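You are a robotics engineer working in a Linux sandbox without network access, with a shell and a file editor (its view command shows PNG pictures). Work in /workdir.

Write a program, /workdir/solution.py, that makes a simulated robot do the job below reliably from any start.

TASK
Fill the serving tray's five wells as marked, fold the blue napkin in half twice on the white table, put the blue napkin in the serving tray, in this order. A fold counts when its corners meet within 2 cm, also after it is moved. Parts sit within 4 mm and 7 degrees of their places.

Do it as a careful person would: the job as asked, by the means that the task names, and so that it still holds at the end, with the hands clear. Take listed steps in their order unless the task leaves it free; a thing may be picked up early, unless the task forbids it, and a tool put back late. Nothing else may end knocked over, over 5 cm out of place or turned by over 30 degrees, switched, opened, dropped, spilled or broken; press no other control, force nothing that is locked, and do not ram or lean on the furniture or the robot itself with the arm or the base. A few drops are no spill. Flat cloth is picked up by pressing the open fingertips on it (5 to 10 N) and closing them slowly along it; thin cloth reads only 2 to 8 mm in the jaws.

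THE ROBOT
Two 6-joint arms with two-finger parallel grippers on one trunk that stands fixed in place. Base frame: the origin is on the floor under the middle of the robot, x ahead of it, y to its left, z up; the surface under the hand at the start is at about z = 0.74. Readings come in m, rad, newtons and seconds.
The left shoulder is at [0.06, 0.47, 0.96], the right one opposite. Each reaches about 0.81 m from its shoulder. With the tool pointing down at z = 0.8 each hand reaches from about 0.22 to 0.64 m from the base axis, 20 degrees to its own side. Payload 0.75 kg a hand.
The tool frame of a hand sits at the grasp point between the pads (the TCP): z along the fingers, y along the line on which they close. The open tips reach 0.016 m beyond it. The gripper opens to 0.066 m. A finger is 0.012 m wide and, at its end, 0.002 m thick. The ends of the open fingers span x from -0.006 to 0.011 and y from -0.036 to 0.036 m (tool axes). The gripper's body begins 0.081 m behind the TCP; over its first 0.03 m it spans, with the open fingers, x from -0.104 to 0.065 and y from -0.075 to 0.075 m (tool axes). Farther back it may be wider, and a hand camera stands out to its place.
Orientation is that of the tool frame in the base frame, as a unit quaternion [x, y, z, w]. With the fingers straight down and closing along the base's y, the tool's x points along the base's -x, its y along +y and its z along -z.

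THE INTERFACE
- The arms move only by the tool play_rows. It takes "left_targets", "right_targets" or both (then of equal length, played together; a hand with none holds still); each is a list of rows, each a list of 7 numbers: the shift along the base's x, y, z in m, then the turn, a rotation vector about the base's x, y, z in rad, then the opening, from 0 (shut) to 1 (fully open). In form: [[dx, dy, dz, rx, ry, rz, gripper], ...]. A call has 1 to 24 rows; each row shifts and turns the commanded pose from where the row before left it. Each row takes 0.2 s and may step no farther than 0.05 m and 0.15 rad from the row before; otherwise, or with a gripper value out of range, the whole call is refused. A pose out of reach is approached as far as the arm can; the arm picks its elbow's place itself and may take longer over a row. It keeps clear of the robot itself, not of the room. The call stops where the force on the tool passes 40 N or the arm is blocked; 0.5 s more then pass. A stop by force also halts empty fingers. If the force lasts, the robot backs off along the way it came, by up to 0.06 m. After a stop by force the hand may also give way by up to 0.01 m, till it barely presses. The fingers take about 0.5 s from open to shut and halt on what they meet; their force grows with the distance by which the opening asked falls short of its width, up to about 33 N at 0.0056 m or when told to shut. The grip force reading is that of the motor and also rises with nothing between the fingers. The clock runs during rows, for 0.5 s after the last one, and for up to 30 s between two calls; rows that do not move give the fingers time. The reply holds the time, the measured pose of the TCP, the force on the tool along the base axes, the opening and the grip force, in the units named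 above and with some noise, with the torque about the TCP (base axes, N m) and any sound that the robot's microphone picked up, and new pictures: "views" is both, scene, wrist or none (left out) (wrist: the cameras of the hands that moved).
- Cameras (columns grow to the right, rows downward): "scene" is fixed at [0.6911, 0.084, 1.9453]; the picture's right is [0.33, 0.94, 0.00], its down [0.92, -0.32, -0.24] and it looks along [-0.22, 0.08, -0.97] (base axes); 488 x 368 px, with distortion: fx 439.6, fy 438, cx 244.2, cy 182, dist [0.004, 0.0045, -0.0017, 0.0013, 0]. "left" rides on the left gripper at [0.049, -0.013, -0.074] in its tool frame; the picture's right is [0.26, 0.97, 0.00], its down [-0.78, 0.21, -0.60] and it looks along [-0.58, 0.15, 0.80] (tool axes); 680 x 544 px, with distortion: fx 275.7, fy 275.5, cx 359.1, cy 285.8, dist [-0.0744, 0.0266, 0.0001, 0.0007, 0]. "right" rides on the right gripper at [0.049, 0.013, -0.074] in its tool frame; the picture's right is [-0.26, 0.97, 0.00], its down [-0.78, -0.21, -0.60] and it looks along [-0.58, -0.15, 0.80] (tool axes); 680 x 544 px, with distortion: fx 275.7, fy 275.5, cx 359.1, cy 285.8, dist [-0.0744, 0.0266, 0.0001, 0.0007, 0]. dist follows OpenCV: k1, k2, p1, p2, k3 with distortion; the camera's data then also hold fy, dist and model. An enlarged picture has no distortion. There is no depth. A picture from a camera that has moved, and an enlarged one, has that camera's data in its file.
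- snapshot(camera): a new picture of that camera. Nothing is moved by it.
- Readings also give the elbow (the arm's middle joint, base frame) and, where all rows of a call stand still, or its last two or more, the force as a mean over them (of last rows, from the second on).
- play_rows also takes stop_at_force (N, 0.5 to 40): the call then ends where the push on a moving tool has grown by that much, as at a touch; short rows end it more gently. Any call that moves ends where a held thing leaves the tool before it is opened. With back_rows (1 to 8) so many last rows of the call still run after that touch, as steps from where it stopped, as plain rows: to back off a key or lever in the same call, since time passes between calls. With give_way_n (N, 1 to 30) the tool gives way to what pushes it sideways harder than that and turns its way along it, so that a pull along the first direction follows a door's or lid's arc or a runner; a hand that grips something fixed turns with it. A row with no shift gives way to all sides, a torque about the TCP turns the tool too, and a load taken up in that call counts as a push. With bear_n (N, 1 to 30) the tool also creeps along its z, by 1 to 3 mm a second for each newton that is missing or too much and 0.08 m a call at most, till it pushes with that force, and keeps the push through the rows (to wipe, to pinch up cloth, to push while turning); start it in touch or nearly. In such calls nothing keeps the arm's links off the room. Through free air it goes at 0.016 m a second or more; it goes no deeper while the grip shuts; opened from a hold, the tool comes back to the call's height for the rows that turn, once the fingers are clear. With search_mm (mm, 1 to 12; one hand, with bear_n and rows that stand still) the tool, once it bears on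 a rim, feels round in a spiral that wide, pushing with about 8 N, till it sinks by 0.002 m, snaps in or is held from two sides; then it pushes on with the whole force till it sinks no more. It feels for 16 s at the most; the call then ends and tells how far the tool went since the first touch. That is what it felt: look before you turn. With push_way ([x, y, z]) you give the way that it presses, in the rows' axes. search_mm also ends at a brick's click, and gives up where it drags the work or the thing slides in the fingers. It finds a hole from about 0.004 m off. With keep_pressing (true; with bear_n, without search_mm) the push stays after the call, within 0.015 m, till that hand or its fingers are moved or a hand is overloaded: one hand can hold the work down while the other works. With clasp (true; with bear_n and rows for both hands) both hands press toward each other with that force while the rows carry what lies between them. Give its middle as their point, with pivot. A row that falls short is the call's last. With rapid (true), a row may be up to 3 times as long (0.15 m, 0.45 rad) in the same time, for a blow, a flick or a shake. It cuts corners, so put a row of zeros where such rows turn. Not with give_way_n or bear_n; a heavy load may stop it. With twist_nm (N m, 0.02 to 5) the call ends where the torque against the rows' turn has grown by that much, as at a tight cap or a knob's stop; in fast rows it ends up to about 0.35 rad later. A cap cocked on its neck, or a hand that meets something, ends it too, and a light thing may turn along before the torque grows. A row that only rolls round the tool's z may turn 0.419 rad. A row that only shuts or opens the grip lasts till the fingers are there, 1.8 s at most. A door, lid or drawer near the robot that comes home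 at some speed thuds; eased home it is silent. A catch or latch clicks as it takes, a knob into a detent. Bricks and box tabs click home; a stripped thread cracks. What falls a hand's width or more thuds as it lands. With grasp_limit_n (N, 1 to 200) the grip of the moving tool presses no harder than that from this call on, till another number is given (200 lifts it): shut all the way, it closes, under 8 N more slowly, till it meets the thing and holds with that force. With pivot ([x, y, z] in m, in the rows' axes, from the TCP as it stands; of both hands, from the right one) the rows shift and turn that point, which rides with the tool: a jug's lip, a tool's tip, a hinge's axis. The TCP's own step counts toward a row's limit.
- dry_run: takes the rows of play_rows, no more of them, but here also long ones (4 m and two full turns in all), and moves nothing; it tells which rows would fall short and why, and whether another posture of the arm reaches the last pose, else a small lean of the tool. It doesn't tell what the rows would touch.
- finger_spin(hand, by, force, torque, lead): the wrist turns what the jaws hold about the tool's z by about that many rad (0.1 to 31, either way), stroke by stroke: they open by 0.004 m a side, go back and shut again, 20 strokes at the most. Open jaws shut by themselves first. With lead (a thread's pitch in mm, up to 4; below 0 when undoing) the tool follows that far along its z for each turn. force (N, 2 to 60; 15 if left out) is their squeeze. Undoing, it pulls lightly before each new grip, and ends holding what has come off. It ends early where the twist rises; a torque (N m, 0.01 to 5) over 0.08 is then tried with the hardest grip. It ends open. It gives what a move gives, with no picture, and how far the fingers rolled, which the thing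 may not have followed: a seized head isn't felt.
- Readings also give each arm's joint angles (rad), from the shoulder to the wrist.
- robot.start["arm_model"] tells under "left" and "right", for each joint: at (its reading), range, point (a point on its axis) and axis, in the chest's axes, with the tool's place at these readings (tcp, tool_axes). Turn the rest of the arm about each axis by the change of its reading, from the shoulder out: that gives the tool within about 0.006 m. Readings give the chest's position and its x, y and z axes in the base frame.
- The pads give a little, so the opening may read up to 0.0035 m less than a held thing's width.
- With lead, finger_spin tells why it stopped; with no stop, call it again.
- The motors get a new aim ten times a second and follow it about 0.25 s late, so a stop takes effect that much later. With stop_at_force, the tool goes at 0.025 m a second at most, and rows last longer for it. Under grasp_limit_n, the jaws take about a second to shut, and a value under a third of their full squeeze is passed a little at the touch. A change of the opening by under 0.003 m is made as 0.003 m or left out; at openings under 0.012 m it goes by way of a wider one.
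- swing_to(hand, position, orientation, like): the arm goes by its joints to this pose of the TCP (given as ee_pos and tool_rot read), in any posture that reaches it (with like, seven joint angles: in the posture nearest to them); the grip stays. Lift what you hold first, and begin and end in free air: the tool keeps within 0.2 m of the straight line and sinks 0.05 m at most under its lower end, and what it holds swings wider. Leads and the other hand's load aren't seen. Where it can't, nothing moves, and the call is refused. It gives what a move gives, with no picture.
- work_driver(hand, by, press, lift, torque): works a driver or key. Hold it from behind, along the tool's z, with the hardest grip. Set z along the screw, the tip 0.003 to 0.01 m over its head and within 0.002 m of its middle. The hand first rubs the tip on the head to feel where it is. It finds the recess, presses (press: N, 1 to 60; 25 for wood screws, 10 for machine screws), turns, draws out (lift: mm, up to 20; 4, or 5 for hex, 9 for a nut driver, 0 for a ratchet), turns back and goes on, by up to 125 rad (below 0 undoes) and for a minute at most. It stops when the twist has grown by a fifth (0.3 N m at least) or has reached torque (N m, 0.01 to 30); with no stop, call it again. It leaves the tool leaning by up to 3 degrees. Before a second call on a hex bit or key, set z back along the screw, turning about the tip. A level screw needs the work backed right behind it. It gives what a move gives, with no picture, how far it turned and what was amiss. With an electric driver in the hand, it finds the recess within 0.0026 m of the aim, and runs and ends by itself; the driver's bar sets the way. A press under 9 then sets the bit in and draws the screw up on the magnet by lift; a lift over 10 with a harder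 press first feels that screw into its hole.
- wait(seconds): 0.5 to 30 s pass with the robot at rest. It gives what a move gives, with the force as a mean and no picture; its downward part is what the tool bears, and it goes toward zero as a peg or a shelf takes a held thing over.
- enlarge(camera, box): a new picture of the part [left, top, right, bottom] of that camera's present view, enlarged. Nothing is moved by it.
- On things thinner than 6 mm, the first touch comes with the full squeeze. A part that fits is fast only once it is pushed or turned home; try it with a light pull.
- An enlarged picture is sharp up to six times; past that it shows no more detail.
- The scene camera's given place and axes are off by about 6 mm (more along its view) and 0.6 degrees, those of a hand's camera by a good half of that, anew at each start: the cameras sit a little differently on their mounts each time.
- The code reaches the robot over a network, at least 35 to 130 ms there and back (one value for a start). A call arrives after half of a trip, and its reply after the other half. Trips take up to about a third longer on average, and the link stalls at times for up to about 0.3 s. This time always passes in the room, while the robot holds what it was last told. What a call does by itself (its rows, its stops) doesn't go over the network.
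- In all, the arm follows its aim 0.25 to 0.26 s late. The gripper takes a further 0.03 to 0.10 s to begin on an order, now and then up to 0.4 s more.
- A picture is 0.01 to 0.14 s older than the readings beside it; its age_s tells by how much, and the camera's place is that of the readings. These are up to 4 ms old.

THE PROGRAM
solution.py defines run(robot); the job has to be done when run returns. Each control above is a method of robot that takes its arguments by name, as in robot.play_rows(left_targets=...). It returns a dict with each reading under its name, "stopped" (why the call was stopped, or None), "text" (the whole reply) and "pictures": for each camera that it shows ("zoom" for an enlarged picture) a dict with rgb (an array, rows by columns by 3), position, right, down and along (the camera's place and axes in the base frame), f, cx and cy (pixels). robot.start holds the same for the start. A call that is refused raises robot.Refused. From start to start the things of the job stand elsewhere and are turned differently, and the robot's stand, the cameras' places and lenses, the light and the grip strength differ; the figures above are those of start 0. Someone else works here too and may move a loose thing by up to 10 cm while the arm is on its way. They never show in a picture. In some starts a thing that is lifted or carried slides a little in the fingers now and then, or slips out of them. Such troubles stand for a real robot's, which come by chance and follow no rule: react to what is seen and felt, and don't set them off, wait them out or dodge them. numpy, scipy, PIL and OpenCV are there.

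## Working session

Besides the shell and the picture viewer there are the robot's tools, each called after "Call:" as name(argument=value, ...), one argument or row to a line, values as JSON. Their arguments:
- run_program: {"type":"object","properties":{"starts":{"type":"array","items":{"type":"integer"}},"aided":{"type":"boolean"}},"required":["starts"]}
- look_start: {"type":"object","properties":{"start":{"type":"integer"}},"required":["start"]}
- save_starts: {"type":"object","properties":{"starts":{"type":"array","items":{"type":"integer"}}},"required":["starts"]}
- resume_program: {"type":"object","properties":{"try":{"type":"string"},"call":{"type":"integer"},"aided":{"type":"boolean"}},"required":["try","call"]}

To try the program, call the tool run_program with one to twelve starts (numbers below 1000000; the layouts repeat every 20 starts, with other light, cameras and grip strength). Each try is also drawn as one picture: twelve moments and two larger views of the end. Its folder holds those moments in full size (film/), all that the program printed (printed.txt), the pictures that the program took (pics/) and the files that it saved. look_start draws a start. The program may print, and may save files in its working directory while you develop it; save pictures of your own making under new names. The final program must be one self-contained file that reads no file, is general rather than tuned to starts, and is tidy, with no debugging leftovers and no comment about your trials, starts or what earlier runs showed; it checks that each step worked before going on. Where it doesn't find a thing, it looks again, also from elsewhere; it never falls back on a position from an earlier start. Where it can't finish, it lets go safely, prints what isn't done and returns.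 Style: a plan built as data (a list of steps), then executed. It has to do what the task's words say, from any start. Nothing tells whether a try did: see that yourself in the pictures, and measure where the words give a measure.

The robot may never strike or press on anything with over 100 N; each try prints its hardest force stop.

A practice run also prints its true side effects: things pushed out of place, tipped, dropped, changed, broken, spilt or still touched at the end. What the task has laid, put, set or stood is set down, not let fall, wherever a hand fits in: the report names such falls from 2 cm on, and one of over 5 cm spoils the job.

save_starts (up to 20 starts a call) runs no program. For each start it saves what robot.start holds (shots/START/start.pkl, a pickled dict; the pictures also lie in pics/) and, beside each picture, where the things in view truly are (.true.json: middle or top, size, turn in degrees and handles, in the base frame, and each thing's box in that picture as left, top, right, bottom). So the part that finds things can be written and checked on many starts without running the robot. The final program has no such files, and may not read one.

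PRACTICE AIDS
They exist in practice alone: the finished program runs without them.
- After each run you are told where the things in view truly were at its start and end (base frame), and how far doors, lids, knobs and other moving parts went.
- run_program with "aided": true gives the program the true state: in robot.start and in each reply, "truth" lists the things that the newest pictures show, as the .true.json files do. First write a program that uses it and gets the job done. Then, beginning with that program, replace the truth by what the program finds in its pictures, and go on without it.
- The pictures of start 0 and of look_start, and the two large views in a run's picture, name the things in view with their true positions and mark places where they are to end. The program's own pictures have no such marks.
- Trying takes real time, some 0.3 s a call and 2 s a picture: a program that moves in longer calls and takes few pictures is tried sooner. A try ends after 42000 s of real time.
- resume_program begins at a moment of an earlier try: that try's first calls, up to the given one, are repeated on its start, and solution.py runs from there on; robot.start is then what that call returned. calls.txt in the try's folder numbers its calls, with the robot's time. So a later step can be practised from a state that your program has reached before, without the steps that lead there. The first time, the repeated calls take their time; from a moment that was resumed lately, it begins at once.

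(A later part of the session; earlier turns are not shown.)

```bash
cd /workdir && cmp solution.py dev/solution_119.py && echo same && wc -l solution.py && ls | head -50 && cat dev/t124.py && cat dev/t123.py && cat dev/endv.sh
```

```text
same
2300 solution.py
__pycache__
dev
pics
runs
shots
solution.py
src
start0
"""crops of the crease-end corner on the table and at the end (aided runs), 2 px per mm, 10 mm ticks: t124.py RUN ..."""
import sys,re,glob,cv2,json,runpy,numpy as np,ast
m=runpy.run_path('/workdir/solution.py'); globals().update({k:v for k,v in m.items() if not k.startswith('__')})
def load(f):
    j=json.load(open(f[:-3]+'json')); j['rgb']=cv2.imread(f)[...,::-1]; return View(j)
def crop(v,c,fr,h,label):
    L=apply(inverse(fr),c.outline); k=L[np.argmin(L[:,0]+L[:,1])]; near=L[np.linalg.norm(L-k,axis=1)<0.03]; o=near.min(0)
    ys,xs=np.mgrid[0:110,0:93]/1.6e3; P=apply(fr,np.stack([xs-0.008+o[0],0.06-ys+o[1],0*xs+h-0.742],-1)); im=v.colour(v.project(P),0.4); im=np.clip(im*235/np.percentile(im,97),0,255).astype(np.uint8)[...,::-1].copy()
    for y in range(0,110,16): cv2.line(im,(0,y),(4,y),(0,0,255),1)
    for x in range(13,93,16): cv2.line(im,(x,105),(x,110),(0,0,255),1)
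    cv2.putText(im,label,(30,12),0,0.4,(0,0,255),1); return im
R=[]
for a in sys.argv[1:]:
  A,B=[],[]
  for d in sorted(glob.glob('/workdir/runs/'+a+'_start*')):
    Z=sorted(glob.glob(d+'/pics/*zoom.png'))[::-1]
    for f in Z:
        v=load(f)
        try: c=Cloth(v,0.747,WORK_AREA); fr,sides=c.box()
        except Trouble: continue
        if fr[1,3]<0.12 and abs(sides-0.185).max()<0.035: break
    A.append(crop(v,c,fr,0.747,d[-3:]))
    v=load(Z[0]); c=Cloth(v,0.753,WORK_AREA); fr,_=c.box(); t=open(d+'/log.txt').read() if glob.glob(d+'/log.txt') else ''
    at=re.findall(r'SPREAD END.* at (\[.*?\])',t)
    if at: at=np.array(ast.literal_eval(at[-1]))/1e3
    else: at=np.array(json.load(open('/workdir/dev/ends.json')).get(d[-3:],[0,0]))
    k=round(wrap(heading(at-fr[:2,3])+np.pi/4-heading(fr[:3,0]))/(np.pi/2)); fr=fr@pose(axes=turn(UP*k*np.pi/2))
    B.append(crop(v,c,fr,0.753,'end'))
  R+=[np.hstack(x+[0*x[0]]*(12-len(x))) for x in (A,B)]
cv2.imwrite('/workdir/dev/t.png',np.vstack(R))
"""crops of the crease-end corner on the table (before the carry), 2 px per mm, 10 mm ticks: t123.py RUN ..."""
import sys,re,glob,cv2,json,runpy,numpy as np,ast
m=runpy.run_path('/workdir/solution.py'); globals().update({k:v for k,v in m.items() if not k.startswith('__')})
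def load(f):
    j=json.load(open(f[:-3]+'json')); j['rgb']=cv2.imread(f)[...,::-1]; return View(j)
T=[]
for a in sys.argv[1:]:
  for d in sorted(glob.glob('/workdir/runs/'+(a.replace('_','_start') if '_' in a else a+'_start*'))):
    for f in sorted(glob.glob(d+'/pics/*zoom.png'))[::-1]:
        v=load(f)
        try: fr,sides=Cloth(v,0.747,WORK_AREA).box()
        except Trouble: continue
        if fr[1,3]<0.12 and abs(sides-0.185).max()<0.035: break
    ys,xs=np.mgrid[0:130,0:140]/2e3; P=apply(fr,np.stack([xs-0.008-sides[0]/2,0.055-ys-sides[1]/2,0*xs+0.005],-1)); im=v.colour(v.project(P),0.4); im=np.clip(im*235/np.percentile(im,97),0,255).astype(np.uint8)[...,::-1].copy()
    for y in range(10,130,20): cv2.line(im,(0,y),(5,y),(0,0,255),1)
    for x in range(16,140,20): cv2.line(im,(x,124),(x,130),(0,0,255),1)
    cv2.putText(im,d[-12:].replace('_start',' '),(40,12),0,0.4,(0,0,255),1); T.append(im)
T+=[0*T[0]]*(-len(T)%8); cv2.imwrite('/workdir/dev/t.png',np.vstack([np.hstack(T[i:i+8]) for i in range(0,len(T),8)]))
#!/bin/bash
cd /workdir; r=$1; shift; python3 - $r "$@" <<'P'
import sys,glob,cv2,numpy as np
T=[]
for s in sys.argv[2:]:
    f=sorted(glob.glob(f'runs/{sys.argv[1]}_start{s}/pics/*zoom.png'))[-1]; im=cv2.imread(f); h,w=im.shape[:2]; k=int(min(h,w)*0.42)
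    im=cv2.resize(im[h//2-k:h//2+k,w//2-k:w//2+k],(300,300),interpolation=cv2.INTER_AREA); cv2.putText(im,s,(4,16),0,0.6,(0,0,255),2); T.append(im)
T+=[0*T[0]]*(-len(T)%4); cv2.imwrite('dev/t.png',np.vstack([np.hstack(T[i:i+4]) for i in range(0,len(T),4)]))
P
```

Call:
run_program(
  starts=[560,561,562,563,564,565,566,567,568,569],
)

```text
start 560: the program ran to its end; ended at 370 s after 188 calls; force stops 0; side effects: none; picture: runs/120_start560/film.png
truly, at the start (base frame, m): serving tray middle [0.568, 0.34, 0.756], turned 86.0 degrees; juice glass middle [0.585, 0.424, 0.786], turned 86.0 degrees; green dip pot middle [0.676, 0.372, 0.769], turned 86.0 degrees; yellow butter pot middle [0.668, 0.272, 0.767], turned 86.0 degrees; white salt shaker middle [0.571, 0.245, 0.773], turned 86.0 degrees; black pepper shaker middle [0.578, 0.329, 0.773], turned 86.0 degrees; blue napkin middle [0.445, -0.02, 0.74], its own corners [[0.261, 0.169, 0.741], [0.259, -0.194, 0.741], [0.62, -0.203, 0.741], [0.622, 0.161, 0.741]], 100% lying open; white table top [0.52, 0.13, 0.74], turned -90.0 degrees; serving tray top [0.61, 0.337, 0.746], turned 86.0 degrees
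truly, at the end (base frame, m): serving tray middle [0.568, 0.34, 0.756], turned 86.0 degrees; juice glass middle [0.433, 0.238, 0.798], turned 49.0 degrees; green dip pot middle [0.436, 0.307, 0.781], turned 51.0 degrees; yellow butter pot middle [0.442, 0.369, 0.779], turned 118.0 degrees; white salt shaker middle [0.446, 0.423, 0.785], turned 110.0 degrees; black pepper shaker middle [0.449, 0.469, 0.785], turned 124.0 degrees; blue napkin middle [0.626, 0.344, 0.749], its own corners [[0.716, 0.262, 0.753], [0.72, 0.261, 0.753], [0.712, 0.26, 0.751], [0.709, 0.262, 0.751]], 26% lying open; white table top [0.52, 0.13, 0.74], turned -90.0 degrees; serving tray top [0.61, 0.337, 0.746], turned 86.0 degrees; yellow screw cap middle [0.28, -0.493, 0.757], turned 0.0 degrees; blue screw cap middle [0.28, -0.558, 0.757], turned 0.0 degrees; red screw cap middle [0.28, -0.428, 0.757], turned 0.0 degrees; white dripper middle [0.355, -0.501, 0.76], turned 0.0 degrees; white dripper middle [0.355, -0.549, 0.76], turned 0.0 degrees; white dripper middle [0.355, -0.453, 0.76], turned 0.0 degrees; green screw cap middle [0.28, -0.623, 0.757], turned 0.0 degrees
Done: find the tray and its parts.
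Done: stand the butter pot in its well.
Done: stand the dip pot in its well.
Done: stand the salt shaker in its well.
Trying again: the pepper shaker or the tray has moved.
Done: stand the pepper shaker in its well.
Done: stand the juice glass in its well.
Done: fold the napkin in half.
Done: take the folded napkin's open corner.
Done: fold the napkin in half again.
Done: lay the napkin in the tray.
Done: see that the salt shaker still stands upright.
Done: see that the pepper shaker still stands upright.
Done: check the filled tray.

start 561: the program ran to its end; ended at 389 s after 218 calls; force stops 0; side effects: none; picture: runs/120_start561/film.png
truly, at the start (base frame, m): serving tray middle [0.503, 0.396, 0.756], turned -98.0 degrees; juice glass middle [0.481, 0.313, 0.786], turned -98.0 degrees; green dip pot middle [0.393, 0.371, 0.769], turned -98.0 degrees; yellow butter pot middle [0.407, 0.47, 0.767], turned -98.0 degrees; white salt shaker middle [0.506, 0.492, 0.773], turned -98.0 degrees; black pepper shaker middle [0.494, 0.407, 0.773], turned -98.0 degrees; blue napkin middle [0.485, -0.081, 0.74], its own corners [[0.329, 0.131, 0.741], [0.28, -0.227, 0.741], [0.633, -0.286, 0.741], [0.685, 0.074, 0.741]], 100% lying open; white table top [0.52, 0.13, 0.74], turned -90.0 degrees; serving tray top [0.462, 0.402, 0.746], turned -98.0 degrees
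truly, at the end (base frame, m): serving tray middle [0.503, 0.397, 0.756], turned -98.0 degrees; juice glass middle [0.645, 0.489, 0.798], turned -62.0 degrees; green dip pot middle [0.636, 0.421, 0.781], turned -98.0 degrees; yellow butter pot middle [0.627, 0.359, 0.779], turned 177.0 degrees; white salt shaker middle [0.62, 0.306, 0.785], turned -110.0 degrees; black pepper shaker middle [0.613, 0.26, 0.785], turned -119.0 degrees; blue napkin middle [0.454, 0.403, 0.749], its own corners [[0.346, 0.336, 0.747], [0.351, 0.335, 0.747], [0.357, 0.34, 0.748], [0.348, 0.346, 0.747]], 26% lying open; white table top [0.52, 0.13, 0.74], turned -90.0 degrees; serving tray top [0.462, 0.402, 0.746], turned -98.0 degrees; yellow screw cap middle [0.28, -0.493, 0.757], turned 0.0 degrees; red screw cap middle [0.28, -0.428, 0.757], turned 0.0 degrees; blue screw cap middle [0.28, -0.558, 0.757], turned 0.0 degrees; white dripper middle [0.355, -0.501, 0.76], turned 0.0 degrees; white dripper middle [0.355, -0.453, 0.76], turned 0.0 degrees; white dripper middle [0.355, -0.549, 0.76], turned 0.0 degrees; dripper stand middle [0.355, -0.525, 0.748], turned -90.0 degrees
Done: find the tray and its parts.
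Trying again: the butter pot is caught on the rim.
Done: stand the butter pot in its well.
Done: stand the dip pot in its well.
Done: stand the salt shaker in its well.
Done: stand the pepper shaker in its well.
Done: stand the juice glass in its well.
Done: fold the napkin in half.
Done: take the folded napkin's open corner.
Done: fold the napkin in half again.
Done: lay the napkin in the tray.
Done: see that the salt shaker still stands upright.
Done: see that the pepper shaker still stands upright.
Done: check the filled tray.

start 562: the program ran to its end; ended at 453 s after 261 calls; force stops 0; side effects: none; picture: runs/120_start562/film.png
truly, at the start (base frame, m): serving tray middle [0.565, 0.343, 0.756], turned -88.0 degrees; juice glass middle [0.557, 0.258, 0.786], turned -88.0 degrees; green dip pot middle [0.461, 0.3, 0.769], turned -88.0 degrees; yellow butter pot middle [0.458, 0.4, 0.767], turned -88.0 degrees; white salt shaker middle [0.552, 0.438, 0.773], turned -88.0 degrees; black pepper shaker middle [0.554, 0.353, 0.773], turned -88.0 degrees; blue napkin middle [0.442, -0.074, 0.74], its own corners [[0.27, 0.125, 0.741], [0.247, -0.237, 0.741], [0.606, -0.266, 0.741], [0.628, 0.096, 0.741]], 100% lying open; white table top [0.52, 0.13, 0.74], turned -90.0 degrees; serving tray top [0.523, 0.342, 0.746], turned -88.0 degrees
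truly, at the end (base frame, m): serving tray middle [0.565, 0.343, 0.756], turned -88.0 degrees; juice glass middle [0.69, 0.46, 0.798], turned -76.0 degrees; green dip pot middle [0.69, 0.39, 0.781], turned -44.0 degrees; yellow butter pot middle [0.693, 0.328, 0.779], turned -157.0 degrees; white salt shaker middle [0.696, 0.274, 0.785], turned 168.0 degrees; black pepper shaker middle [0.696, 0.228, 0.785], turned -76.0 degrees; blue napkin middle [0.522, 0.345, 0.749], its own corners [[0.429, 0.249, 0.747], [0.45, 0.256, 0.747], [0.448, 0.261, 0.747], [0.43, 0.259, 0.747]], 26% lying open; white table top [0.52, 0.13, 0.74], turned -90.0 degrees; serving tray top [0.523, 0.342, 0.746], turned -88.0 degrees; yellow screw cap middle [0.28, -0.493, 0.757], turned 0.0 degrees; blue screw cap middle [0.28, -0.558, 0.757], turned 0.0 degrees; red screw cap middle [0.28, -0.428, 0.757], turned 0.0 degrees; white dripper middle [0.355, -0.501, 0.76], turned 0.0 degrees; white dripper middle [0.355, -0.549, 0.76], turned 0.0 degrees; green screw cap middle [0.28, -0.623, 0.757], turned 0.0 degrees; white dripper middle [0.355, -0.453, 0.76], turned 0.0 degrees
Done: find the tray and its parts.
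Done: stand the butter pot in its well.
Done: stand the dip pot in its well.
Trying again: the salt shaker is caught on the rim.
Trying again: the salt shaker is caught on the rim.
Trying again: the salt shaker is caught on the rim.
Done: stand the salt shaker in its well.
Done: stand the pepper shaker in its well.
Done: stand the juice glass in its well.
Done: fold the napkin in half.
Done: take the folded napkin's open corner.
Done: fold the napkin in half again.
Done: lay the napkin in the tray.
Done: see that the salt shaker still stands upright.
Done: see that the pepper shaker still stands upright.
Done: check the filled tray.

start 563: the program ran to its end; ended at 305 s after 162 calls; force stops 0; side effects: none; picture: runs/120_start563/film.png
truly, at the start (base frame, m): serving tray middle [0.558, 0.372, 0.756], turned -77.0 degrees; juice glass middle [0.567, 0.287, 0.786], turned -77.0 degrees; green dip pot middle [0.464, 0.31, 0.769], turned -77.0 degrees; yellow butter pot middle [0.442, 0.408, 0.767], turned -77.0 degrees; white salt shaker middle [0.527, 0.463, 0.773], turned -77.0 degrees; black pepper shaker middle [0.546, 0.38, 0.773], turned -77.0 degrees; blue napkin middle [0.495, -0.02, 0.74], its own corners [[0.311, 0.169, 0.741], [0.309, -0.194, 0.741], [0.67, -0.203, 0.741], [0.672, 0.161, 0.741]], 100% lying open; white table top [0.57, 0.13, 0.74], turned -90.0 degrees; serving tray top [0.517, 0.363, 0.746], turned -77.0 degrees
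truly, at the end (base frame, m): serving tray middle [0.558, 0.372, 0.756], turned -77.0 degrees; juice glass middle [0.659, 0.509, 0.798], turned -54.0 degrees; green dip pot middle [0.672, 0.443, 0.781], turned -68.0 degrees; yellow butter pot middle [0.687, 0.381, 0.779], turned 44.0 degrees; white salt shaker middle [0.697, 0.329, 0.785], turned -107.0 degrees; black pepper shaker middle [0.708, 0.282, 0.785], turned -78.0 degrees; blue napkin middle [0.52, 0.363, 0.749], its own corners [[0.447, 0.255, 0.747], [0.455, 0.263, 0.747], [0.458, 0.264, 0.748], [0.445, 0.266, 0.747]], 26% lying open; white table top [0.57, 0.13, 0.74], turned -90.0 degrees; serving tray top [0.517, 0.363, 0.746], turned -77.0 degrees; yellow screw cap middle [0.33, -0.493, 0.757], turned 0.0 degrees; blue screw cap middle [0.33, -0.558, 0.757], turned 0.0 degrees; red screw cap middle [0.33, -0.428, 0.757], turned 0.0 degrees; green screw cap middle [0.33, -0.623, 0.757], turned 0.0 degrees; white dripper middle [0.405, -0.501, 0.76], turned 0.0 degrees; white dripper middle [0.405, -0.453, 0.76], turned 0.0 degrees; white dripper middle [0.405, -0.549, 0.76], turned 0.0 degrees
Done: find the tray and its parts.
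Done: stand the butter pot in its well.
Done: stand the dip pot in its well.
Done: stand the salt shaker in its well.
Done: stand the pepper shaker in its well.
Done: stand the juice glass in its well.
Done: fold the napkin in half.
Done: take the folded napkin's open corner.
Done: fold the napkin in half again.
Done: lay the napkin in the tray.
Done: see that the salt shaker still stands upright.
Done: see that the pepper shaker still stands upright.
Done: check the filled tray.

start 564: the program ran to its end; ended at 312 s after 172 calls; force stops 0; side effects: none; picture: runs/120_start564/film.png
truly, at the start (base frame, m): serving tray middle [0.465, 0.354, 0.756], turned -94.0 degrees; juice glass middle [0.45, 0.27, 0.786], turned -94.0 degrees; green dip pot middle [0.358, 0.321, 0.769], turned -94.0 degrees; yellow butter pot middle [0.364, 0.421, 0.767], turned -94.0 degrees; white salt shaker middle [0.461, 0.45, 0.773], turned -94.0 degrees; black pepper shaker middle [0.456, 0.365, 0.773], turned -94.0 degrees; blue napkin middle [0.477, -0.009, 0.74], its own corners [[0.269, 0.152, 0.741], [0.318, -0.206, 0.741], [0.675, -0.165, 0.741], [0.626, 0.194, 0.741]], 100% lying open; white table top [0.57, 0.13, 0.74], turned -90.0 degrees; serving tray top [0.424, 0.357, 0.746], turned -94.0 degrees; red screw cap middle [0.33, -0.428, 0.757], turned 0.0 degrees
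truly, at the end (base frame, m): serving tray middle [0.465, 0.354, 0.756], turned -94.0 degrees; juice glass middle [0.599, 0.458, 0.798], turned -67.0 degrees; green dip pot middle [0.596, 0.389, 0.781], turned -92.0 degrees; yellow butter pot middle [0.592, 0.326, 0.779], turned -95.0 degrees; white salt shaker middle [0.587, 0.274, 0.785], turned -90.0 degrees; black pepper shaker middle [0.585, 0.226, 0.785], turned -117.0 degrees; blue napkin middle [0.433, 0.35, 0.75], its own corners [[0.432, 0.26, 0.761], [0.347, 0.264, 0.747], [0.349, 0.27, 0.748], [0.409, 0.272, 0.773]], 24% lying open; white table top [0.57, 0.13, 0.74], turned -90.0 degrees; serving tray top [0.424, 0.357, 0.746], turned -94.0 degrees; yellow screw cap middle [0.33, -0.493, 0.757], turned 0.0 degrees; blue screw cap middle [0.33, -0.558, 0.757], turned 0.0 degrees; red screw cap middle [0.33, -0.428, 0.757], turned 0.0 degrees; green screw cap middle [0.33, -0.623, 0.757], turned 0.0 degrees; white dripper middle [0.405, -0.501, 0.76], turned 0.0 degrees; white dripper middle [0.405, -0.549, 0.76], turned 0.0 degrees; dripper stand middle [0.405, -0.525, 0.748], turned -90.0 degrees
Done: find the tray and its parts.
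Done: stand the butter pot in its well.
Done: stand the dip pot in its well.
Done: stand the salt shaker in its well.
Done: stand the pepper shaker in its well.
Done: stand the juice glass in its well.
Done: fold the napkin in half.
Done: take the folded napkin's open corner.
Done: fold the napkin in half again.
Done: lay the napkin in the tray.
Done: see that the salt shaker still stands upright.
Done: see that the pepper shaker still stands upright.
Done: check the filled tray.

start 565: the program ran to its end; ended at 484 s after 256 calls; force stops 0; side effects: none; picture: runs/120_start565/film.png
truly, at the start (base frame, m): serving tray middle [0.476, 0.392, 0.756], turned 81.0 degrees; juice glass middle [0.499, 0.475, 0.786], turned 81.0 degrees; green dip pot middle [0.586, 0.416, 0.769], turned 81.0 degrees; yellow butter pot middle [0.57, 0.317, 0.767], turned 81.0 degrees; white salt shaker middle [0.471, 0.297, 0.773], turned 81.0 degrees; black pepper shaker middle [0.484, 0.381, 0.773], turned 81.0 degrees; blue napkin middle [0.479, -0.053, 0.74], its own corners [[0.296, 0.136, 0.741], [0.293, -0.227, 0.741], [0.653, -0.236, 0.741], [0.656, 0.127, 0.741]], 100% lying open; white table top [0.57, 0.13, 0.74], turned -90.0 degrees; serving tray top [0.517, 0.386, 0.746], turned 81.0 degrees
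truly, at the end (base frame, m): serving tray middle [0.474, 0.393, 0.756], turned 81.0 degrees; juice glass middle [0.329, 0.303, 0.798], turned -9.0 degrees; green dip pot middle [0.34, 0.371, 0.781], turned 10.0 degrees; yellow butter pot middle [0.35, 0.434, 0.779], turned 93.0 degrees; white salt shaker middle [0.36, 0.484, 0.785], turned 166.0 degrees; black pepper shaker middle [0.367, 0.532, 0.785], turned 102.0 degrees; blue napkin middle [0.521, 0.381, 0.749], its own corners [[0.595, 0.279, 0.749], [0.591, 0.28, 0.747], [0.585, 0.283, 0.748], [0.586, 0.281, 0.749]], 26% lying open; white table top [0.57, 0.13, 0.74], turned -90.0 degrees; serving tray top [0.515, 0.386, 0.746], turned 81.0 degrees; yellow screw cap middle [0.33, -0.493, 0.757], turned 0.0 degrees; blue screw cap middle [0.33, -0.558, 0.757], turned 0.0 degrees; red screw cap middle [0.33, -0.428, 0.757], turned 0.0 degrees; green screw cap middle [0.33, -0.623, 0.757], turned 0.0 degrees; white dripper middle [0.405, -0.501, 0.76], turned 0.0 degrees; white dripper middle [0.405, -0.549, 0.76], turned 0.0 degrees; dripper stand middle [0.405, -0.525, 0.748], turned -90.0 degrees
Done: find the tray and its parts.
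Done: stand the butter pot in its well.
Trying again: the dip pot or the tray has moved.
Done: stand the dip pot in its well.
Trying again: an arm was stopped on its way (stopped in row 5 (left hand): the held thing left the tool; the commanded pose is now the measured one).
The salt shaker has fallen over.
The salt shaker has fallen over.
Done: stand the salt shaker in its well.
Done: stand the pepper shaker in its well.
Trying again: the juice glass or the tray has moved.
Done: stand the juice glass in its well.
Done: fold the napkin in half.
Done: take the folded napkin's open corner.
Done: fold the napkin in half again.
Done: lay the napkin in the tray.
Done: see that the salt shaker still stands upright.
Done: see that the pepper shaker still stands upright.
Done: check the filled tray.

start 566: the program ran to its end; ended at 323 s after 167 calls; force stops 0; side effects: none; picture: runs/120_start566/film.png
truly, at the start (base frame, m): serving tray middle [0.495, 0.377, 0.756], turned -93.0 degrees; juice glass middle [0.481, 0.293, 0.786], turned -93.0 degrees; green dip pot middle [0.388, 0.342, 0.769], turned -93.0 degrees; yellow butter pot middle [0.392, 0.442, 0.767], turned -93.0 degrees; white salt shaker middle [0.489, 0.472, 0.773], turned -93.0 degrees; black pepper shaker middle [0.485, 0.387, 0.773], turned -93.0 degrees; blue napkin middle [0.468, 0.057, 0.741], its own corners [[0.271, 0.231, 0.741], [0.298, -0.131, 0.741], [0.656, -0.11, 0.741], [0.628, 0.22, 0.777]], 100% lying open; white table top [0.52, 0.18, 0.74], turned -90.0 degrees; serving tray top [0.453, 0.379, 0.746], turned -93.0 degrees; red screw cap middle [0.28, -0.378, 0.757], turned 0.0 degrees; white dripper middle [0.355, -0.403, 0.76], turned 0.0 degrees
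truly, at the end (base frame, m): serving tray middle [0.495, 0.377, 0.756], turned -93.0 degrees; juice glass middle [0.629, 0.483, 0.798], turned -58.0 degrees; green dip pot middle [0.626, 0.414, 0.781], turned -95.0 degrees; yellow butter pot middle [0.621, 0.35, 0.779], turned -142.0 degrees; white salt shaker middle [0.618, 0.298, 0.785], turned -104.0 degrees; black pepper shaker middle [0.615, 0.251, 0.785], turned -115.0 degrees; blue napkin middle [0.453, 0.374, 0.749], its own corners [[0.361, 0.284, 0.747], [0.366, 0.289, 0.747], [0.369, 0.294, 0.748], [0.361, 0.296, 0.748]], 25% lying open; white table top [0.52, 0.18, 0.74], turned -90.0 degrees; serving tray top [0.453, 0.379, 0.746], turned -93.0 degrees; blue screw cap middle [0.28, -0.508, 0.757], turned 0.0 degrees; yellow screw cap middle [0.28, -0.443, 0.757], turned 0.0 degrees; green screw cap middle [0.28, -0.573, 0.757], turned 0.0 degrees; white dripper middle [0.355, -0.499, 0.76], turned 0.0 degrees; white dripper middle [0.355, -0.451, 0.76], turned 0.0 degrees; red screw cap middle [0.28, -0.378, 0.757], turned 0.0 degrees; white dripper middle [0.355, -0.547, 0.76], turned 0.0 degrees
Done: find the tray and its parts.
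Done: stand the butter pot in its well.
Done: stand the dip pot in its well.
Done: stand the salt shaker in its well.
Done: stand the pepper shaker in its well.
Done: stand the juice glass in its well.
Done: fold the napkin in half.
Done: take the folded napkin's open corner.
Done: fold the napkin in half again.
Done: lay the napkin in the tray.
Done: see that the salt shaker still stands upright.
Done: see that the pepper shaker still stands upright.
Done: check the filled tray.

start 567: the program ran to its end; ended at 365 s after 186 calls; force stops 0; side effects: none; picture: runs/120_start567/film.png
truly, at the start (base frame, m): serving tray middle [0.461, 0.385, 0.756], turned 177.0 degrees; juice glass middle [0.377, 0.399, 0.786], turned 177.0 degrees; green dip pot middle [0.427, 0.492, 0.769], turned 177.0 degrees; yellow butter pot middle [0.526, 0.487, 0.767], turned 177.0 degrees; white salt shaker middle [0.557, 0.39, 0.773], turned 177.0 degrees; black pepper shaker middle [0.472, 0.394, 0.773], turned 177.0 degrees; blue napkin middle [0.481, -0.078, 0.74], its own corners [[0.306, 0.119, 0.741], [0.288, -0.244, 0.741], [0.647, -0.268, 0.741], [0.665, 0.094, 0.741]], 100% lying open; white table top [0.57, 0.13, 0.74], turned -90.0 degrees; serving tray top [0.463, 0.426, 0.746], turned 177.0 degrees
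truly, at the end (base frame, m): serving tray middle [0.461, 0.385, 0.756], turned 177.0 degrees; juice glass middle [0.567, 0.25, 0.798], turned 166.0 degrees; green dip pot middle [0.497, 0.255, 0.781], turned 142.0 degrees; yellow butter pot middle [0.434, 0.258, 0.779], turned 154.0 degrees; white salt shaker middle [0.382, 0.26, 0.785], turned 152.0 degrees; black pepper shaker middle [0.333, 0.261, 0.785], turned 149.0 degrees; blue napkin middle [0.458, 0.435, 0.75], its own corners [[0.343, 0.378, 0.747], [0.367, 0.36, 0.748], [0.363, 0.375, 0.748], [0.343, 0.381, 0.747]], 25% lying open; white table top [0.57, 0.13, 0.74], turned -90.0 degrees; serving tray top [0.463, 0.426, 0.746], turned 177.0 degrees; yellow screw cap middle [0.33, -0.493, 0.757], turned 0.0 degrees; blue screw cap middle [0.33, -0.558, 0.757], turned 0.0 degrees; red screw cap middle [0.33, -0.428, 0.757], turned 0.0 degrees; green screw cap middle [0.33, -0.623, 0.757], turned 0.0 degrees; white dripper middle [0.405, -0.501, 0.76], turned 0.0 degrees; white dripper middle [0.405, -0.453, 0.76], turned 0.0 degrees; white dripper middle [0.405, -0.549, 0.76], turned 0.0 degrees
Done: find the tray and its parts.
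Done: stand the butter pot in its well.
Done: stand the dip pot in its well.
Done: stand the salt shaker in its well.
Done: stand the pepper shaker in its well.
Done: stand the juice glass in its well.
Done: fold the napkin in half.
Done: take the folded napkin's open corner.
Done: fold the napkin in half again.
Done: lay the napkin in the tray.
Done: see that the salt shaker still stands upright.
Done: see that the pepper shaker still stands upright.
Done: check the filled tray.

start 568: the program ran to its end; ended at 360 s after 195 calls; force stops 0; side effects: none; picture: runs/120_start568/film.png
truly, at the start (base frame, m): serving tray middle [0.453, 0.354, 0.756], turned -94.0 degrees; juice glass middle [0.437, 0.27, 0.786], turned -94.0 degrees; green dip pot middle [0.346, 0.321, 0.769], turned -94.0 degrees; yellow butter pot middle [0.352, 0.421, 0.767], turned -94.0 degrees; white salt shaker middle [0.449, 0.45, 0.773], turned -94.0 degrees; black pepper shaker middle [0.444, 0.365, 0.773], turned -94.0 degrees; blue napkin middle [0.424, -0.084, 0.74], its own corners [[0.265, 0.126, 0.741], [0.219, -0.234, 0.741], [0.575, -0.287, 0.741], [0.621, 0.074, 0.741]], 100% lying open; white table top [0.52, 0.08, 0.74], turned -90.0 degrees; serving tray top [0.412, 0.357, 0.746], turned -94.0 degrees
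truly, at the end (base frame, m): serving tray middle [0.453, 0.354, 0.756], turned -94.0 degrees; juice glass middle [0.587, 0.457, 0.798], turned -70.0 degrees; green dip pot middle [0.582, 0.389, 0.781], turned -93.0 degrees; yellow butter pot middle [0.58, 0.326, 0.779], turned -93.0 degrees; white salt shaker middle [0.576, 0.272, 0.785], turned -108.0 degrees; black pepper shaker middle [0.574, 0.224, 0.785], turned -90.0 degrees; blue napkin middle [0.417, 0.355, 0.749], its own corners [[0.33, 0.269, 0.749], [0.326, 0.268, 0.747], [0.329, 0.275, 0.748], [0.329, 0.278, 0.749]], 26% lying open; white table top [0.52, 0.08, 0.74], turned -90.0 degrees; serving tray top [0.412, 0.357, 0.746], turned -94.0 degrees; red screw cap middle [0.28, -0.478, 0.757], turned 0.0 degrees; yellow screw cap middle [0.28, -0.543, 0.757], turned 0.0 degrees; white dripper middle [0.355, -0.503, 0.76], turned 0.0 degrees; blue screw cap middle [0.28, -0.608, 0.757], turned 0.0 degrees; white dripper middle [0.355, -0.551, 0.76], turned 0.0 degrees; white dripper middle [0.355, -0.599, 0.76], turned 0.0 degrees; dripper stand middle [0.355, -0.575, 0.748], turned -90.0 degrees
Done: find the tray and its parts.
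Done: stand the butter pot in its well.
Done: stand the dip pot in its well.
Trying again: the salt shaker is caught on the rim.
Done: stand the salt shaker in its well.
Done: stand the pepper shaker in its well.
Done: stand the juice glass in its well.
Done: fold the napkin in half.
Done: take the folded napkin's open corner.
Done: fold the napkin in half again.
Done: lay the napkin in the tray.
Done: see that the salt shaker still stands upright.
Done: see that the pepper shaker still stands upright.
Done: check the filled tray.

start 569: the program ran to its end; ended at 299 s after 164 calls; force stops 0; side effects: none; picture: runs/120_start569/film.png
truly, at the start (base frame, m): serving tray middle [0.446, 0.347, 0.756], turned -91.0 degrees; juice glass middle [0.434, 0.262, 0.786], turned -91.0 degrees; green dip pot middle [0.34, 0.309, 0.769], turned -91.0 degrees; yellow butter pot middle [0.342, 0.409, 0.767], turned -91.0 degrees; white salt shaker middle [0.438, 0.442, 0.773], turned -91.0 degrees; black pepper shaker middle [0.436, 0.357, 0.773], turned -91.0 degrees; blue napkin middle [0.462, -0.107, 0.74], its own corners [[0.293, 0.095, 0.741], [0.264, -0.267, 0.741], [0.623, -0.302, 0.741], [0.651, 0.06, 0.741]], 100% lying open; white table top [0.52, 0.08, 0.74], turned -90.0 degrees; serving tray top [0.405, 0.348, 0.746], turned -91.0 degrees
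truly, at the end (base frame, m): serving tray middle [0.446, 0.347, 0.756], turned -91.0 degrees; juice glass middle [0.575, 0.455, 0.798], turned -67.0 degrees; green dip pot middle [0.575, 0.387, 0.781], turned -31.0 degrees; yellow butter pot middle [0.575, 0.324, 0.779], turned -91.0 degrees; white salt shaker middle [0.571, 0.271, 0.785], turned -105.0 degrees; black pepper shaker middle [0.572, 0.223, 0.785], turned -91.0 degrees; blue napkin middle [0.404, 0.35, 0.749], its own corners [[0.308, 0.276, 0.749], [0.305, 0.268, 0.747], [0.308, 0.272, 0.748], [0.309, 0.286, 0.749]], 26% lying open; white table top [0.52, 0.08, 0.74], turned -90.0 degrees; serving tray top [0.405, 0.347, 0.746], turned -91.0 degrees; red screw cap middle [0.28, -0.478, 0.757], turned 0.0 degrees; yellow screw cap middle [0.28, -0.543, 0.757], turned 0.0 degrees; white dripper middle [0.355, -0.503, 0.76], turned 0.0 degrees; blue screw cap middle [0.28, -0.608, 0.757], turned 0.0 degrees; white dripper middle [0.355, -0.551, 0.76], turned 0.0 degrees; white dripper middle [0.355, -0.599, 0.76], turned 0.0 degrees; dripper stand middle [0.355, -0.575, 0.748], turned -90.0 degrees
Done: find the tray and its parts.
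Done: stand the butter pot in its well.
Done: stand the dip pot in its well.
Done: stand the salt shaker in its well.
Done: stand the pepper shaker in its well.
Done: stand the juice glass in its well.
Done: fold the napkin in half.
Done: take the folded napkin's open corner.
Done: fold the napkin in half again.
Done: lay the napkin in the tray.
Done: see that the salt shaker still stands upright.
Done: see that the pepper shaker still stands upright.
Done: check the filled tray.
```

```bash
cd /workdir && dev/endv.sh 120 562 564 567 569 && ls src && wc -l src/* && cat dev/build.sh && cat dev/clean.py
```

```text
a_geom.py
b_arm.py
c_cloth_see.py
d_tray_see.py
e_fill.py
f_fold.py
g_carry.py
z_dev.py
   252 src/a_geom.py
   436 src/b_arm.py
   170 src/c_cloth_see.py
   360 src/d_tray_see.py
   552 src/e_fill.py
   428 src/f_fold.py
   147 src/g_carry.py
   115 src/z_dev.py
  2460 total
#!/bin/bash
cd /workdir; cat src/[a-y]_*.py src/z_dev.py "$@" > solution.py; python3 -m py_compile solution.py && python3 -c "
import runpy; m=runpy.run_path('solution.py'); assert 'run' in m and 'trial' in m; print('built')"
"""Builds the clean solution.py from src/ without the development aids."""
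import re, glob, sys, json, runpy
DEV = r'(?:note|say|trace|nap|state|spread|towed|map_truth|keep)\(|hands\(body\)'
V = json.load(open("dev/V.json"))
out = []
for path in sorted(glob.glob("src/[a-y]_*.py")):
    for line in open(path).read().split("\n")[:-1]:
        text = line.strip()
        if re.match(rf'(?:for [^:]*: |if [^:]*: )?(?:{DEV})', text) or text.endswith("#D"): continue
        out.append(re.sub(rf'; (?:{DEV}).*$', '', line))
text = "\n".join(out) + "\n"
text = re.sub(r'V\["(\w+)"\]', lambda m: repr(V[m.group(1)]), text)
text = text.replace("except Trouble as t:", "except Trouble:")
target = sys.argv[1] if len(sys.argv) > 1 else "solution.py"
open(target, "w").write(text)
m = runpy.run_path(target); assert "run" in m
print("clean", len(out), "lines; longest", max(map(len, out)), "; left over:", re.findall(rf'\b(?:{DEV})', text))
```

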